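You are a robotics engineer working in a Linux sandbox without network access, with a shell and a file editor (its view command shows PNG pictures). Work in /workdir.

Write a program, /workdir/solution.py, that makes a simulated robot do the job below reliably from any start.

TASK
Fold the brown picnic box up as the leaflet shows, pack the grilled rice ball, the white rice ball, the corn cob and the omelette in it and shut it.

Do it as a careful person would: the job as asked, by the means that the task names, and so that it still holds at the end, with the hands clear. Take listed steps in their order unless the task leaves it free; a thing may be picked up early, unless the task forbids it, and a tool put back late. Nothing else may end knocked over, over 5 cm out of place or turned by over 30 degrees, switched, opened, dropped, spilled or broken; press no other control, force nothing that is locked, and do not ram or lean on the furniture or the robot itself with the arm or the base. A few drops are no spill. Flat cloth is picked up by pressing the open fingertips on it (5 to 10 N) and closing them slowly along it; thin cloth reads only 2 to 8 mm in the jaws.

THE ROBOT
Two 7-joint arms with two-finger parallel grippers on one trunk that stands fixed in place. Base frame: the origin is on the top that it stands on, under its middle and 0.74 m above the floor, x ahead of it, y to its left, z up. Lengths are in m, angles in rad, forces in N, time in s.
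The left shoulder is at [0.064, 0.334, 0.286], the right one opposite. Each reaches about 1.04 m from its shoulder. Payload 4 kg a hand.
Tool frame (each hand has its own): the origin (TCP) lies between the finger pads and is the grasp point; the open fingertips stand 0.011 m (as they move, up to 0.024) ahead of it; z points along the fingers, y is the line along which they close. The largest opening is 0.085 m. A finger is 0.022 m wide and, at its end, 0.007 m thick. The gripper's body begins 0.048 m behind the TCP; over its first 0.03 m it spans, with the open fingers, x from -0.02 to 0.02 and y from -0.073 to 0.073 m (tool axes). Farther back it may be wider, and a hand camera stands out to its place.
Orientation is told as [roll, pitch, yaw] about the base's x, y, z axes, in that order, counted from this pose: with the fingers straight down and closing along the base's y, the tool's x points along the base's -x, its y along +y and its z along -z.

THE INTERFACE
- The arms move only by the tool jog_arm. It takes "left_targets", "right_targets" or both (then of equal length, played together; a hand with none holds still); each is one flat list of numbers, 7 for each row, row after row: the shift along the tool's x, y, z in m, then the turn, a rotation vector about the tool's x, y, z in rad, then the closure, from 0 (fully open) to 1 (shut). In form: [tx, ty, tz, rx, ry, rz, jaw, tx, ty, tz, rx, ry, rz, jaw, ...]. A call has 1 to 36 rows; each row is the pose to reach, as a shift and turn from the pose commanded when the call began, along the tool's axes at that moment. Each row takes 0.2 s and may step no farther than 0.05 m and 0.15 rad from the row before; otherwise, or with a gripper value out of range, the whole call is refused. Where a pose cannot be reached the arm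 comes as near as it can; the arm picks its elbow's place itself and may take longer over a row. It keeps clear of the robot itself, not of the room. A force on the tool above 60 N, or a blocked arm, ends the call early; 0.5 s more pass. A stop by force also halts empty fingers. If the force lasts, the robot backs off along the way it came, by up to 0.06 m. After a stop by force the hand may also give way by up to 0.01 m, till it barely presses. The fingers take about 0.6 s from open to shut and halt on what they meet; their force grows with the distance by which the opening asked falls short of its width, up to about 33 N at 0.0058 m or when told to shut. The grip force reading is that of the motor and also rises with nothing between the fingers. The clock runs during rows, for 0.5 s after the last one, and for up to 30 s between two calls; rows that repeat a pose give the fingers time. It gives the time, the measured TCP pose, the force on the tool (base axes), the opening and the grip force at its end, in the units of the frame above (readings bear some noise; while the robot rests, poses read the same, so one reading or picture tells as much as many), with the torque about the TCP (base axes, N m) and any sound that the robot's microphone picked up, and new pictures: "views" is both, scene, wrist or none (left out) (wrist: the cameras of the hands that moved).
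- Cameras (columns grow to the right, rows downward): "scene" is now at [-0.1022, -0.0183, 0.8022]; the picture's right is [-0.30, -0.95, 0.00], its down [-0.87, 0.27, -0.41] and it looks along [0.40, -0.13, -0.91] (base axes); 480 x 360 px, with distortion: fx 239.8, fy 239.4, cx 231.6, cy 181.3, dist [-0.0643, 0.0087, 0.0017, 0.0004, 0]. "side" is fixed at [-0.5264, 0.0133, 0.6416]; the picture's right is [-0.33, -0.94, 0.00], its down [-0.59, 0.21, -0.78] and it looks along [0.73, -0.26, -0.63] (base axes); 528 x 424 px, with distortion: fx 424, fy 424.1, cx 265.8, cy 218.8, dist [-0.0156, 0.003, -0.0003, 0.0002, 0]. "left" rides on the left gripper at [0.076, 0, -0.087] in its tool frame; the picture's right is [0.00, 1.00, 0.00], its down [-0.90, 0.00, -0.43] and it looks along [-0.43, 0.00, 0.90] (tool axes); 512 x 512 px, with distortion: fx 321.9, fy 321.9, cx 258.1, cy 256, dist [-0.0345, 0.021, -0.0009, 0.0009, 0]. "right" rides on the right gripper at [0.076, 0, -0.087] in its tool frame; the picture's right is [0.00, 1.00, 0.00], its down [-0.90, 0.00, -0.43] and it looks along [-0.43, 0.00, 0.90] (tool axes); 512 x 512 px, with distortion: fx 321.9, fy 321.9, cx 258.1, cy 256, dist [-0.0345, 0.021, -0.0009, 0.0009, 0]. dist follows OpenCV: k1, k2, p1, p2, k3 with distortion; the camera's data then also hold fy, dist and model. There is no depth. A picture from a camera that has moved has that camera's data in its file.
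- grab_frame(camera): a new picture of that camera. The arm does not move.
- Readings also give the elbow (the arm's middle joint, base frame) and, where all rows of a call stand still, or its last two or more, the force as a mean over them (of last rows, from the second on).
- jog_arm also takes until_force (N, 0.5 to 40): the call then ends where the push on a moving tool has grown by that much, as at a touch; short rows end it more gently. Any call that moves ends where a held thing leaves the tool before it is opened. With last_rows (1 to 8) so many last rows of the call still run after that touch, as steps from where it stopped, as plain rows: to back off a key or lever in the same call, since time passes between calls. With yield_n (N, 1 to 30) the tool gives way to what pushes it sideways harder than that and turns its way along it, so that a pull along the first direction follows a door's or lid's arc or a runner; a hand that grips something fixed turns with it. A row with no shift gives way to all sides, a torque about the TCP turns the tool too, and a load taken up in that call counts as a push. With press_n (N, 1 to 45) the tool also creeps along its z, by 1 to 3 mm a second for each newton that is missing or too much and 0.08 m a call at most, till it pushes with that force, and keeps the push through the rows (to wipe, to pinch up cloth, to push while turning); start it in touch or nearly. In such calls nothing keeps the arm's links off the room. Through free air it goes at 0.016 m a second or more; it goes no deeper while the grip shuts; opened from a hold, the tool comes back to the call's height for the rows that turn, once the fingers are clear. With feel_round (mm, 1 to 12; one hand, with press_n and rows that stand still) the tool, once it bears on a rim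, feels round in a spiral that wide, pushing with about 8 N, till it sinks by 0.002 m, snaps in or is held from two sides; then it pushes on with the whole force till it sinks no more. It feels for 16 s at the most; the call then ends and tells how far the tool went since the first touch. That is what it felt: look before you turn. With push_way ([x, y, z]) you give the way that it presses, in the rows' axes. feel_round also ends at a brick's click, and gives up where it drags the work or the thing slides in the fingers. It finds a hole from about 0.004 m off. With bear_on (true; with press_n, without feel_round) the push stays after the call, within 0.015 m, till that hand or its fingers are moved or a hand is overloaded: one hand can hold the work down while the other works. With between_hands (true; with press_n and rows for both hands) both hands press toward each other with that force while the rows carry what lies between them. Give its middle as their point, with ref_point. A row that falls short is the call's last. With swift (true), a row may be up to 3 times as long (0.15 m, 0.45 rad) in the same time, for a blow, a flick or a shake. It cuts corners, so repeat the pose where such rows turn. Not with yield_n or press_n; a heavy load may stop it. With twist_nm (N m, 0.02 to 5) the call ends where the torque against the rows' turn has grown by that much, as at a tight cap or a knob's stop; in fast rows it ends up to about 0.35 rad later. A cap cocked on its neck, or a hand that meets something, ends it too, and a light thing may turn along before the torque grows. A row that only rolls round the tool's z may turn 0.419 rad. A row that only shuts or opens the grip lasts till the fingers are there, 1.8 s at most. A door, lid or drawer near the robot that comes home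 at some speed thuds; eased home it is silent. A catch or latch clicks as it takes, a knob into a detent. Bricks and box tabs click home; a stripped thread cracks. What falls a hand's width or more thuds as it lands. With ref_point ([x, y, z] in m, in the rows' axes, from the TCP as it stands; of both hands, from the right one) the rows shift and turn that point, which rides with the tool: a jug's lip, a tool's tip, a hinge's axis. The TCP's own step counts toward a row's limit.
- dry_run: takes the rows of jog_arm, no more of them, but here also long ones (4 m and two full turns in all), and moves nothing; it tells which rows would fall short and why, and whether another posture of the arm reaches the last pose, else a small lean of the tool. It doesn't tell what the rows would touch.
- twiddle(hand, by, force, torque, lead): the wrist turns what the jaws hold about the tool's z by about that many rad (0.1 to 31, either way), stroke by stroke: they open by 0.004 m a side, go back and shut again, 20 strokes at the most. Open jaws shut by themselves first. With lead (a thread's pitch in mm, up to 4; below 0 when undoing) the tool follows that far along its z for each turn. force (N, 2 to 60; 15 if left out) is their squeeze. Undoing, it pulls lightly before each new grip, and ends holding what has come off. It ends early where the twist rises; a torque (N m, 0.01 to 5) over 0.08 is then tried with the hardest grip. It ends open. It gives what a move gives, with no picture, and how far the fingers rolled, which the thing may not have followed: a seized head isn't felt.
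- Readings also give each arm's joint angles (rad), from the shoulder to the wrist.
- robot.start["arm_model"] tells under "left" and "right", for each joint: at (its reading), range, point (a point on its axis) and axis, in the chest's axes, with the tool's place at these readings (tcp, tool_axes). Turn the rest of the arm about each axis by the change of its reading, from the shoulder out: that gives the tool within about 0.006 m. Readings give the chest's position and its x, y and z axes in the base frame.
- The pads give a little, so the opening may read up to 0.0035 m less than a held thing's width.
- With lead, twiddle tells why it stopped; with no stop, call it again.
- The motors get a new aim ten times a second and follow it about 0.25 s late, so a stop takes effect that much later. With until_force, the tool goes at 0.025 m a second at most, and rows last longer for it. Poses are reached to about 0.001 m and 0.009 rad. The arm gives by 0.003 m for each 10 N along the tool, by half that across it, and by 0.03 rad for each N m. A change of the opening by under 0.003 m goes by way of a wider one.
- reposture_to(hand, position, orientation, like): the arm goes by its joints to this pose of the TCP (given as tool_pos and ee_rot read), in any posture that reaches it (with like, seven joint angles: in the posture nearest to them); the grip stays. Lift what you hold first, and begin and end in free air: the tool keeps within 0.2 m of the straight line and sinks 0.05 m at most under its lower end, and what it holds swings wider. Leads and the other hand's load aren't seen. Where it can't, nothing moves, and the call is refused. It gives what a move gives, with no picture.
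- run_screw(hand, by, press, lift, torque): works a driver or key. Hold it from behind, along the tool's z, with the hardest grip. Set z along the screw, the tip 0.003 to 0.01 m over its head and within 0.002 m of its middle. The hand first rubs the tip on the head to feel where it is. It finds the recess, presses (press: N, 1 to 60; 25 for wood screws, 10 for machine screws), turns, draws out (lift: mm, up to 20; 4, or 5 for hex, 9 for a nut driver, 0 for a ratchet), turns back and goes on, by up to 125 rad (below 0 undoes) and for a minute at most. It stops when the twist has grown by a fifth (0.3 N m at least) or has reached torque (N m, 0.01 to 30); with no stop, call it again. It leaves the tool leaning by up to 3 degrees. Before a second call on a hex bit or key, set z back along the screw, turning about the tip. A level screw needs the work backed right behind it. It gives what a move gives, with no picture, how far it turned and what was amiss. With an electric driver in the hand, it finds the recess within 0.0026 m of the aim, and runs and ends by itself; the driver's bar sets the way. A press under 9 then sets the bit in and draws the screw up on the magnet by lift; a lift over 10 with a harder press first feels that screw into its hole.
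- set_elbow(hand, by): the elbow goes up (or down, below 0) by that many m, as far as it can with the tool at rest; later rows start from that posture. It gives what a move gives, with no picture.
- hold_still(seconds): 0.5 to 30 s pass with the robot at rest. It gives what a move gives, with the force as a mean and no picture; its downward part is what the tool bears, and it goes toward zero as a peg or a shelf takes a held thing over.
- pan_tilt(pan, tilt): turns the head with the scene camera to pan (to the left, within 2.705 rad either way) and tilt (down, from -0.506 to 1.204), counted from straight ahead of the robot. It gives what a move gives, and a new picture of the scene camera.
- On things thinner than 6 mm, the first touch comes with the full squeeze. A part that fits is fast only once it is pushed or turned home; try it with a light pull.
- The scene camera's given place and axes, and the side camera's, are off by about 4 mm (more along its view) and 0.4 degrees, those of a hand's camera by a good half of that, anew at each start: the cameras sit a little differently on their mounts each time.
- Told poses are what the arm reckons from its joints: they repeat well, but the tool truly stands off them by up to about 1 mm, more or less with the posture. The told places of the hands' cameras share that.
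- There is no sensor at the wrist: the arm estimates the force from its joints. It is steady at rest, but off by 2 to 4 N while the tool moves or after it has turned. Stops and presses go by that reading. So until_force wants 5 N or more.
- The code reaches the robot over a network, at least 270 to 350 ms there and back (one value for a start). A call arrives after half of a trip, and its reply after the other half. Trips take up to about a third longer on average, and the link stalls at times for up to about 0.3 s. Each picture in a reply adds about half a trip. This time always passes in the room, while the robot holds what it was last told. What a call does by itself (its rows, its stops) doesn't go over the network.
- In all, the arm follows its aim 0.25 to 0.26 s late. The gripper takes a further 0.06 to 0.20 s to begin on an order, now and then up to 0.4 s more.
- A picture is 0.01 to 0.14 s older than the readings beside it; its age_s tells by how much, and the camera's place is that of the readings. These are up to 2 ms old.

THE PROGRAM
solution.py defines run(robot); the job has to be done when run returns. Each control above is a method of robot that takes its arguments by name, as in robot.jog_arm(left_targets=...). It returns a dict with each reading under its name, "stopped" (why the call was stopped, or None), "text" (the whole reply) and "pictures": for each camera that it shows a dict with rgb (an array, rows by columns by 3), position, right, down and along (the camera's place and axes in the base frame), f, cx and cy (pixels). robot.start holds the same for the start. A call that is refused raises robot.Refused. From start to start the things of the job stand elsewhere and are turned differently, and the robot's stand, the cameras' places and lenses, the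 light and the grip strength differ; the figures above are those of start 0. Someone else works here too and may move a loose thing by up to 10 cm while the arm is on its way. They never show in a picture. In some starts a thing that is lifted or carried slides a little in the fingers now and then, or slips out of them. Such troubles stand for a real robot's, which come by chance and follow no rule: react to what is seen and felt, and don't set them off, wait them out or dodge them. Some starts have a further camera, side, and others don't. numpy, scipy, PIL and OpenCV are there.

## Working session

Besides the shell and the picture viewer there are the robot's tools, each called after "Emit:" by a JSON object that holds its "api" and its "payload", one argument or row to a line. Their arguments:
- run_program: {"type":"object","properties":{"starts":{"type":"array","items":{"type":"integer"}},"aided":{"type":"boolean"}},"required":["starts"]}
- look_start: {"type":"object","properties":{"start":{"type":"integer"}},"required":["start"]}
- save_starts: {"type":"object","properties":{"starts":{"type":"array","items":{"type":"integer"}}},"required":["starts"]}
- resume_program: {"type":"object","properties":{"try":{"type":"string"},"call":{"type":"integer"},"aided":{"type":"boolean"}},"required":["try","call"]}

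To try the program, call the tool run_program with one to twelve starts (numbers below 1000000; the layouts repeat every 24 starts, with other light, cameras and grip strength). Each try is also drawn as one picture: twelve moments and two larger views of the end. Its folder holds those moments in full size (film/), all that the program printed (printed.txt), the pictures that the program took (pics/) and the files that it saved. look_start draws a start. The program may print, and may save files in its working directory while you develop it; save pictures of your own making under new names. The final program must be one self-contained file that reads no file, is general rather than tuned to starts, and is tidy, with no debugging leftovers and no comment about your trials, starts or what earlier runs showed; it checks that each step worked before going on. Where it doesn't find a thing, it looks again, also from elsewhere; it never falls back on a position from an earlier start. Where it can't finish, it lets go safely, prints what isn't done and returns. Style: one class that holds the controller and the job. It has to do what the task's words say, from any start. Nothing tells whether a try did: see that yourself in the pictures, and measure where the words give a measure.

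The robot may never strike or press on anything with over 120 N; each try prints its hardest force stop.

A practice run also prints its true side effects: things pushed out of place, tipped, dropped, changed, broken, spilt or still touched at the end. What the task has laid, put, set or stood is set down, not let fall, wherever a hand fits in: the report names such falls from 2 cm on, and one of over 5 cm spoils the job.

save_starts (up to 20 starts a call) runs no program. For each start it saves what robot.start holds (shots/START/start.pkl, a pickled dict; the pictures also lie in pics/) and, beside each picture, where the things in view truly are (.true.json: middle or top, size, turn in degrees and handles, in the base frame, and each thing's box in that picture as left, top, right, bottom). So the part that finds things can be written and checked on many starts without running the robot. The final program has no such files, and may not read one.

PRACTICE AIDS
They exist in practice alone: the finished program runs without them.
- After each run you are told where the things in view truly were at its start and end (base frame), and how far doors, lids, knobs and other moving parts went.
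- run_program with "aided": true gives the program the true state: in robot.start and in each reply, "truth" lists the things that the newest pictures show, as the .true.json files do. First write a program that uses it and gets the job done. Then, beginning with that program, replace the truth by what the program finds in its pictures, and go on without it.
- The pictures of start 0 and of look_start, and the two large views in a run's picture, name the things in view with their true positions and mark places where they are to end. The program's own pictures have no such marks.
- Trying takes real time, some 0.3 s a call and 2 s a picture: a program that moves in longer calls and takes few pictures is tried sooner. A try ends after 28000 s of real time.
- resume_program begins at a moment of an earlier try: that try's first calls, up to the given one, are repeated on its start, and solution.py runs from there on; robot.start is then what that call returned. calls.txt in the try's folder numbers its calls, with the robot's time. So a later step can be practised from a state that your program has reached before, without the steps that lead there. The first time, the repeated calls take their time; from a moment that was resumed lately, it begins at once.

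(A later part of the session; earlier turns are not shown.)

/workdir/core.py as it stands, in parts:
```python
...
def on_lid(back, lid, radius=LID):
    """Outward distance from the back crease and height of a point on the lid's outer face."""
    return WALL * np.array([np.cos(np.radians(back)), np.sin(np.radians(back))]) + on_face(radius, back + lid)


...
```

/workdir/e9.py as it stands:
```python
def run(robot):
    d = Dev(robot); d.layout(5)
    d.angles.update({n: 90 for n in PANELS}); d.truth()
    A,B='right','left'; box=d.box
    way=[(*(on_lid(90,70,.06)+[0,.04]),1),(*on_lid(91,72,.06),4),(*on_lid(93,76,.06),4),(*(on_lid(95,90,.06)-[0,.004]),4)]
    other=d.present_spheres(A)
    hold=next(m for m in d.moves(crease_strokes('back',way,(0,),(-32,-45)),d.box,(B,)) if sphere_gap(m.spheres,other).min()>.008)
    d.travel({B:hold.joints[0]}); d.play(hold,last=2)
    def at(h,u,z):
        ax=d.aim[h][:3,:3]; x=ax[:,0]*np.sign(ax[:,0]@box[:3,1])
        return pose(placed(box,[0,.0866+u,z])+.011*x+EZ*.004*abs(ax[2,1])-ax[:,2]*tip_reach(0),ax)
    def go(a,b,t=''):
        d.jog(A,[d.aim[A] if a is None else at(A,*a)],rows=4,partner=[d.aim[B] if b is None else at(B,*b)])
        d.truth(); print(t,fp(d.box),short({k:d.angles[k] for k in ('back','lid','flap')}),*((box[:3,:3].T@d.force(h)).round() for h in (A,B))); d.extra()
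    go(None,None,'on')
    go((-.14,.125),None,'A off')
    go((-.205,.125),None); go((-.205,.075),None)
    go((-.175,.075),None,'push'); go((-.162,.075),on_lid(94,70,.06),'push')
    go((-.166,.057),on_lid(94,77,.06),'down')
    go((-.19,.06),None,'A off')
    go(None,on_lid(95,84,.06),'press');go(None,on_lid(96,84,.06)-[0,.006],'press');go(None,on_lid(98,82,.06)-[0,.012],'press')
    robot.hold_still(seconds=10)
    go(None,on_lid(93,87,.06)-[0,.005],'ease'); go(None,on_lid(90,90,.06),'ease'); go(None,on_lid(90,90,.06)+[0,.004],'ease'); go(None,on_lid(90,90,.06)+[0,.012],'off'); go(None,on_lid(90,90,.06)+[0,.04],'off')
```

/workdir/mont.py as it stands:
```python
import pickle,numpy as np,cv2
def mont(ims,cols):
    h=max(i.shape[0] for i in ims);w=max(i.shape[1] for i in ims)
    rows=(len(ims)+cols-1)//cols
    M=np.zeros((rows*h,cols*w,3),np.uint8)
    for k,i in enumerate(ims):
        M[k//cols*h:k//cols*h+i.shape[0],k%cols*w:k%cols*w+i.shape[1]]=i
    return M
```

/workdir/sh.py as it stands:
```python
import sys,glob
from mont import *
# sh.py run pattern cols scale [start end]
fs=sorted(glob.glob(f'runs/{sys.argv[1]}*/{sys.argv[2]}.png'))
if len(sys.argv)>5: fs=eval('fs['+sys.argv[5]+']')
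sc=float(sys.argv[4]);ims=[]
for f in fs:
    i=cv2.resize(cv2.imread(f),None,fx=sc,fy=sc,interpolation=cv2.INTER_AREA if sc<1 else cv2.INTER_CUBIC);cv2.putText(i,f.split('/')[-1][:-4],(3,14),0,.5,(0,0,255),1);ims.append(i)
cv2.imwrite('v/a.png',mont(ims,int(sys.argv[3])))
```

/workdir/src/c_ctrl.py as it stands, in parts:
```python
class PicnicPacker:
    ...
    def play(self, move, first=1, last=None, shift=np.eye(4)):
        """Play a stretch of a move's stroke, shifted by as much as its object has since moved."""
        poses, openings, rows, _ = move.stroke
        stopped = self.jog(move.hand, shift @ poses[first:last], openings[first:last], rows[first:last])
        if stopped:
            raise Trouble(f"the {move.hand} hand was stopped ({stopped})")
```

Emit:
{"api": "resume_program", "payload": {
  "try": "042_start5",
  "call": 421,
  "aided": true
}}

```text
start 5: the program ran to its end; ended at 884 s after 75 calls; force stops 0; side effects: picnic flap is still touched; picture: runs/043_start5/film.png
truly, at the start (base frame, m): brown picnic box middle [0.32, -0.366, 0.002], turned 67.0 degrees; grilled rice ball middle [0.591, -0.538, 0.025], turned 5.0 degrees; brown picnic box inside top [0.318, -0.365, 0.003], turned 67.0 degrees; white rice ball middle [0.662, -0.392, 0.025], turned -33.0 degrees; corn cob middle [0.626, -0.469, 0.026], turned -25.0 degrees; omelette middle [0.693, -0.322, 0.023], turned -19.0 degrees; leaflet middle [0.484, -0.069, 0.133], turned -47.0 degrees; brown picnic box inner wall middle [0.476, -0.431, 0.002], turned to -0.0 degrees (shut 90.0, open 0.0); brown picnic box wall top middle [0.45, -0.42, 0.002], turned to -0.0 degrees (shut 90.0, open 0.0); brown picnic box left front ear middle [0.38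, -0.513, 0.002], turned to -0.0 degrees (shut 90.0, open 0.0); brown picnic box front wall middle [0.423, -0.409, 0.002], turned to -0.0 degrees (shut 90.0, open 0.0); pale serving board middle [0.642, -0.433, 0.006], turned -25.0 degrees; brown picnic box left side middle [0.276, -0.469, 0.002], turned to 0.0 degrees (shut 90.0, open 0.0); brown picnic box right front ear middle [0.467, -0.306, 0.002], turned to -0.0 degrees (shut 90.0, open 0.0); brown picnic box right side middle [0.363, -0.262, 0.002], turned to 0.0 degrees (shut 90.0, open 0.0); brown picnic box left back ear middle [0.173, -0.426, 0.002], turned to 0.0 degrees (shut 90.0, open 0.0)
truly, at the end (base frame, m): brown picnic box middle [0.386, -0.386, 0.002], turned 42.0 degrees; grilled rice ball middle [0.334, -0.38, 0.016], turned -18.0 degrees; brown picnic box inside top [0.385, -0.385, 0.003], turned 42.0 degrees; white rice ball middle [0.394, -0.342, 0.016], turned -78.0 degrees; corn cob middle [0.381, -0.428, 0.017], turned 72.0 degrees; omelette middle [0.432, -0.381, 0.014], turned -47.0 degrees; brown picnic box lid flap middle [0.448, -0.454, 0.059], turned to 32.6 degrees (shut 90.0, open 0.0); brown picnic box wall top middle [0.443, -0.447, 0.053], turned to 90.0 degrees (shut 90.0, open 0.0); brown picnic box lid middle [0.381, -0.38, 0.06], turned to 87.3 degrees (shut 90.0, open 0.0); brown picnic box front wall middle [0.445, -0.45, 0.027], turned to 89.4 degrees (shut 90.0, open 0.0); brown picnic box back wall middle [0.327, -0.321, 0.027], turned to 87.2 degrees (shut 90.0, open 0.0); brown picnic box right lid wing middle [0.442, -0.331, 0.041], turned to 102.1 degrees (shut 90.0, open 0.0); brown picnic box left lid wing middle [0.327, -0.436, 0.041], turned to 102.5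 degrees (shut 90.0, open 0.0); brown picnic box left back ear middle [0.288, -0.363, 0.026], turned to 89.5 degrees (shut 90.0, open 0.0); brown picnic box right side middle [0.45, -0.328, 0.027], turned to 90.1 degrees (shut 90.0, open 0.0); brown picnic box left side middle [0.323, -0.444, 0.027], turned to 91.2 degrees (shut 90.0, open 0.0)
truly, parts that move: brown picnic box inner wall turns from 90 (shut) to 0 (open) degrees: -0 at the start, -0 to 90.3 on the way, 89.7 at the end; brown picnic box wall top turns from 90 (shut) to 0 (open) degrees: -0 at the start, -0 to 90.3 on the way, 90 at the end; brown picnic box left front ear turns from 90 (shut) to 0 (open) degrees: -0 at the start, -0 to -0 on the way, -0 at the end; brown picnic box front wall turns from 90 (shut) to 0 (open) degrees: -0 at the start, -0 to 90.4 on the way, 89.4 at the end; brown picnic box left side turns from 90 (shut) to 0 (open) degrees: 0 at the start, 0 to 91.3 on the way, 91.2 at the end; brown picnic box right front ear turns from 90 (shut) to 0 (open) degrees: -0 at the start, -0 to 89.9 on the way, 89.6 at the end; brown picnic box right side turns from 90 (shut) to 0 (open) degrees: 0 at the start, 0 to 90.2 on the way, 90.1 at the end; brown picnic box left back ear turns from 90 (shut) to 0 (open) degrees: 0 at the start, 0 to 97.7 on the way, 89.5 at the end
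on (394.2,-393.4,41.8) back=89 flap=60 lid=82 [ 5. -1.  2.] [-0.  2.  3.]
A off (394.2,-393.4,41.8) back=89 flap=60 lid=82 [ 4. -2.  1.] [-0.  3.  3.]
 (394.2,-393.4,41.8) back=89 flap=60 lid=82 [ 5. -1.  1.] [-1.  2.  3.]
 (394.2,-393.4,41.8) back=89 flap=60 lid=82 [ 5. -2.  2.] [-1.  3.  2.]
push (391.5,-390.1,42.1) back=87 flap=58 lid=85 [ 6. -6.  2.] [-0.  4.  2.]
push (384.7,-382.9,42.5) back=87 flap=58 lid=85 [ 4. -9.  0.] [-1.  5.  4.]
down (384.8,-382.6,42.6) back=87 flap=13 lid=91 [ 4. -7.  6.] [-1.  6.  9.]
A off (384.7,-382.6,42.5) back=90 flap=20 lid=88 [ 5. -1.  2.] [-2.  2.  5.]
press (385.0,-383.2,42.6) back=90 flap=9 lid=88 [ 5. -2.  2.] [ 0.  7. 16.]
press (386.2,-385.5,42.5) back=91 flap=2 lid=88 [ 5. -3.  1.] [ 1.  5. 21.]
press (387.2,-388.1,42.4) back=91 lid=88 [ 4. -3.  2.] [ 1. 12. 27.]
ease (387.8,-389.1,42.4) back=88 lid=92 [ 5. -3.  2.] [-2. -1. 18.]
ease (386.7,-386.7,42.4) back=87 lid=92 [ 6. -2.  2.] [-4. -4. 12.]
ease (386.3,-386.2,42.5) back=88 flap=2 lid=91 [ 6. -2.  2.] [-2. -4.  8.]
off (386.2,-386.0,42.4) back=87 flap=17 lid=90 [ 6. -1.  2.] [-2.  0.  3.]
off (386.3,-385.8,42.4) back=87 flap=33 lid=87 [ 6. -2.  2.] [-1.  2. -2.]
```

```bash
cd /workdir; python3 - <<'E'
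s=open('e9.py').read()
s=s.replace("d.play(hold,last=2)","pass").replace("+.011*x+","+(.011 if h==A else -.011)*x+").replace("go(None,None,'on')","go(None,on_lid(90,69,.06),'on')")
open('e9.py','w').write(s)
E
./mk e9.py
```

```text
(no output)
```

Emit:
{"api": "resume_program", "payload": {
  "try": "042_start5",
  "call": 421,
  "aided": true
}}

```text
start 5: the program ran to its end; ended at 882 s after 74 calls; force stops 0; side effects: none; picture: runs/044_start5/film.png
truly, at the start (base frame, m): brown picnic box middle [0.32, -0.366, 0.002], turned 67.0 degrees; grilled rice ball middle [0.591, -0.538, 0.025], turned 5.0 degrees; brown picnic box inside top [0.318, -0.365, 0.003], turned 67.0 degrees; white rice ball middle [0.662, -0.392, 0.025], turned -33.0 degrees; corn cob middle [0.626, -0.469, 0.026], turned -25.0 degrees; omelette middle [0.693, -0.322, 0.023], turned -19.0 degrees; leaflet middle [0.484, -0.069, 0.133], turned -47.0 degrees; brown picnic box inner wall middle [0.476, -0.431, 0.002], turned to -0.0 degrees (shut 90.0, open 0.0); brown picnic box wall top middle [0.45, -0.42, 0.002], turned to -0.0 degrees (shut 90.0, open 0.0); brown picnic box left front ear middle [0.38, -0.513, 0.002], turned to -0.0 degrees (shut 90.0, open 0.0); brown picnic box front wall middle [0.423, -0.409, 0.002], turned to -0.0 degrees (shut 90.0, open 0.0); pale serving board middle [0.642, -0.433, 0.006], turned -25.0 degrees; brown picnic box left side middle [0.276, -0.469, 0.002], turned to 0.0 degrees (shut 90.0, open 0.0); brown picnic box right front ear middle [0.467, -0.306, 0.002], turned to -0.0 degrees (shut 90.0, open 0.0); brown picnic box right side middle [0.363, -0.262, 0.002], turned to 0.0 degrees (shut 90.0, open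 0.0); brown picnic box left back ear middle [0.173, -0.426, 0.002], turned to 0.0 degrees (shut 90.0, open 0.0)
truly, at the end (base frame, m): brown picnic box middle [0.392, -0.392, 0.002], turned 43.0 degrees; omelette middle [0.437, -0.386, 0.014], turned -46.0 degrees; brown picnic box wall top middle [0.449, -0.452, 0.053], turned to 89.5 degrees (shut 90.0, open 0.0); brown picnic box front wall middle [0.452, -0.455, 0.027], turned to 89.4 degrees (shut 90.0, open 0.0); brown picnic box inner wall middle [0.447, -0.449, 0.027], turned to 89.7 degrees (shut 90.0, open 0.0); brown picnic box lid flap middle [0.444, -0.446, 0.025], turned to 85.2 degrees (shut 90.0, open 0.0); brown picnic box lid middle [0.387, -0.386, 0.049], turned to 94.6 degrees (shut 90.0, open 0.0); brown picnic box back wall middle [0.332, -0.328, 0.027], turned to 87.7 degrees (shut 90.0, open 0.0); brown picnic box right lid wing middle [0.445, -0.335, 0.03], turned to 102.3 degrees (shut 90.0, open 0.0); brown picnic box right back ear middle [0.377, -0.291, 0.027], turned to 89.5 degrees (shut 90.0, open 0.0); brown picnic box left lid wing middle [0.332, -0.442, 0.03], turned to 102.7 degrees (shut 90.0, open 0.0); brown picnic box right side middle [0.455, -0.332, 0.027], turned to 90.1 degrees (shut 90.0, open 0.0); brown picnic box left side middle [0.329, -0.451, 0.027], turned to 91.2 degrees (shut 90.0, open 0.0); pale serving board middle [0.642, -0.433, 0.006], turned -25.0 degrees; leaflet middle [0.484, -0.069, 0.133], turned -47.0 degrees
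truly, parts that move: brown picnic box inner wall turns from 90 (shut) to 0 (open) degrees: -0 at the start, -0 to 89.7 on the way, 89.7 at the end; brown picnic box wall top turns from 90 (shut) to 0 (open) degrees: -0 at the start, -0 to 89.5 on the way, 89.5 at the end; brown picnic box left front ear turns from 90 (shut) to 0 (open) degrees: -0 at the start, -0 to -0 on the way, -0 at the end; brown picnic box front wall turns from 90 (shut) to 0 (open) degrees: -0 at the start, -0 to 89.4 on the way, 89.4 at the end; brown picnic box left side turns from 90 (shut) to 0 (open) degrees: 0 at the start, 0 to 91.3 on the way, 91.2 at the end; brown picnic box right front ear turns from 90 (shut) to 0 (open) degrees: -0 at the start, -0 to -0 on the way, -0 at the end; brown picnic box right side turns from 90 (shut) to 0 (open) degrees: 0 at the start, 0 to 90.1 on the way, 90.1 at the end; brown picnic box left back ear turns from 90 (shut) to 0 (open) degrees: 0 at the start, 0 to 0 on the way, 0 at the end
on (394.2,-393.3,41.8) back=90 flap=60 lid=70 [ 5. -2.  2.] [-1.  3.  1.]
A off (394.2,-393.3,41.8) back=90 flap=60 lid=68 [ 5. -1.  2.] [0. 3. 1.]
 (394.2,-393.3,41.8) back=90 flap=60 lid=68 [ 4. -0.  2.] [-0.  4.  1.]
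 (394.2,-393.3,41.8) back=90 flap=68 lid=68 [ 2. -1.  1.] [-2.  4.  0.]
push (394.1,-393.4,41.9) back=90 flap=109 lid=67 [ 4. -5.  1.] [-1.  3.  2.]
push (393.9,-393.3,42.0) back=85 flap=110 lid=72 [  4. -19.   1.] [ 2. 18. 13.]
down (391.9,-390.9,43.3) back=86 flap=104 lid=78 [  6. -18.   3.] [ 0. 15. 14.]
A off (391.4,-390.8,43.4) back=87 flap=92 lid=85 [ 3. -2.  2.] [-1.  3.  1.]
press (391.5,-390.8,43.5) back=88 flap=89 lid=91 [ 3. -1.  2.] [0. 1. 2.]
press (391.5,-390.8,43.5) back=90 flap=88 lid=92 [ 2. -2.  2.] [-0.  3.  4.]
press (391.8,-390.9,43.2) back=90 flap=88 lid=92 [ 3. -3.  2.] [ 1.  7. 12.]
ease (391.9,-391.7,43.4) back=88 flap=85 lid=95 [ 3. -2.  2.] [-3. -0.  3.]
ease (391.9,-391.6,43.4) back=88 flap=85 lid=95 [ 4. -3.  2.] [-1.  1. -1.]
ease (391.9,-391.6,43.4) back=88 flap=85 lid=95 [ 4. -3.  2.] [-0.  2. -1.]
off (391.9,-391.6,43.4) back=88 flap=85 lid=95 [ 4. -2.  2.] [-1.  1. -1.]
off (391.9,-391.7,43.4) back=88 flap=85 lid=95 [ 4. -1.  2.] [-1.  2.  1.]
```

```bash
cd /workdir
cp e9.py e9_shut.py; python3 sh.py 044 'pics/*' 3 1 '-3:'
```

```text
(no output)
```

View /workdir/v/a.png

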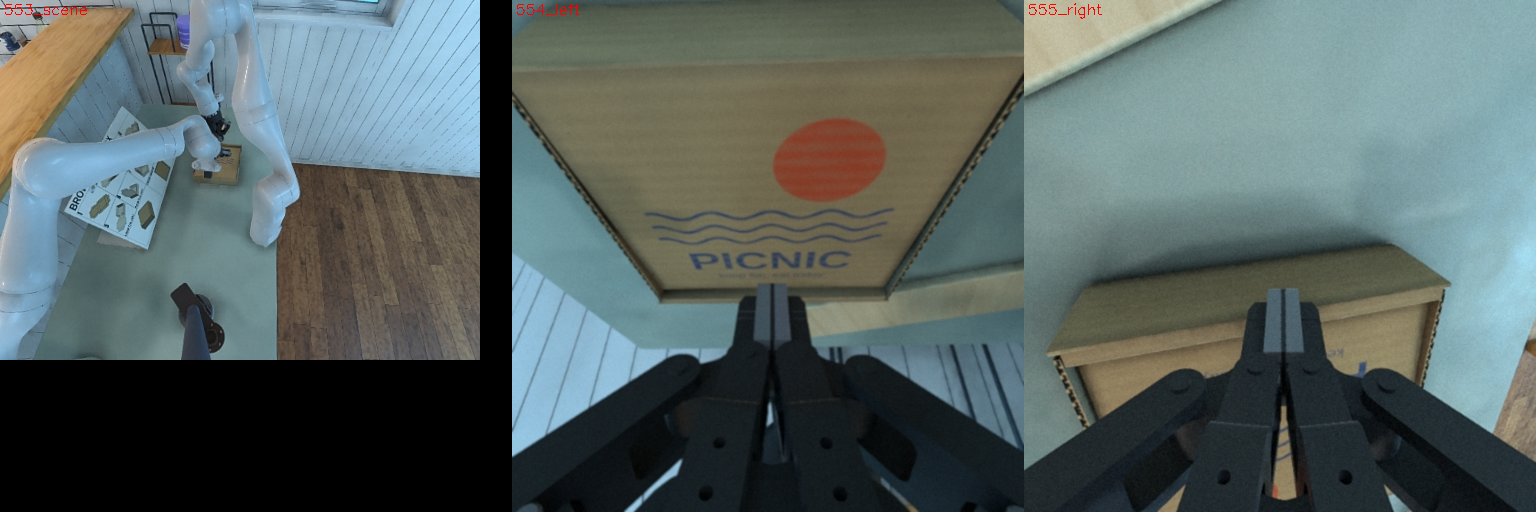

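```bash
cd /workdir; ls; wc -l src/*
```

```text
an.py
armmodel.txt
cam.py
core.py
e1.py
e2.py
e3.py
e4.py
e5.py
e6.py
e7.py
e8.py
e9.py
e9_shut.py
lay.py
lay.txt
lib.py
mk
mont.py
pics
room.py
runs
sh.py
shots
solution.py
src
start0
t1.py
t2.py
t3.py
tr.py
v
xlib.py
  198 src/a_head.py
  179 src/b_strokes.py
  345 src/c_ctrl.py
   69 src/dev.py
   89 src/e_job.py
  880 total
```

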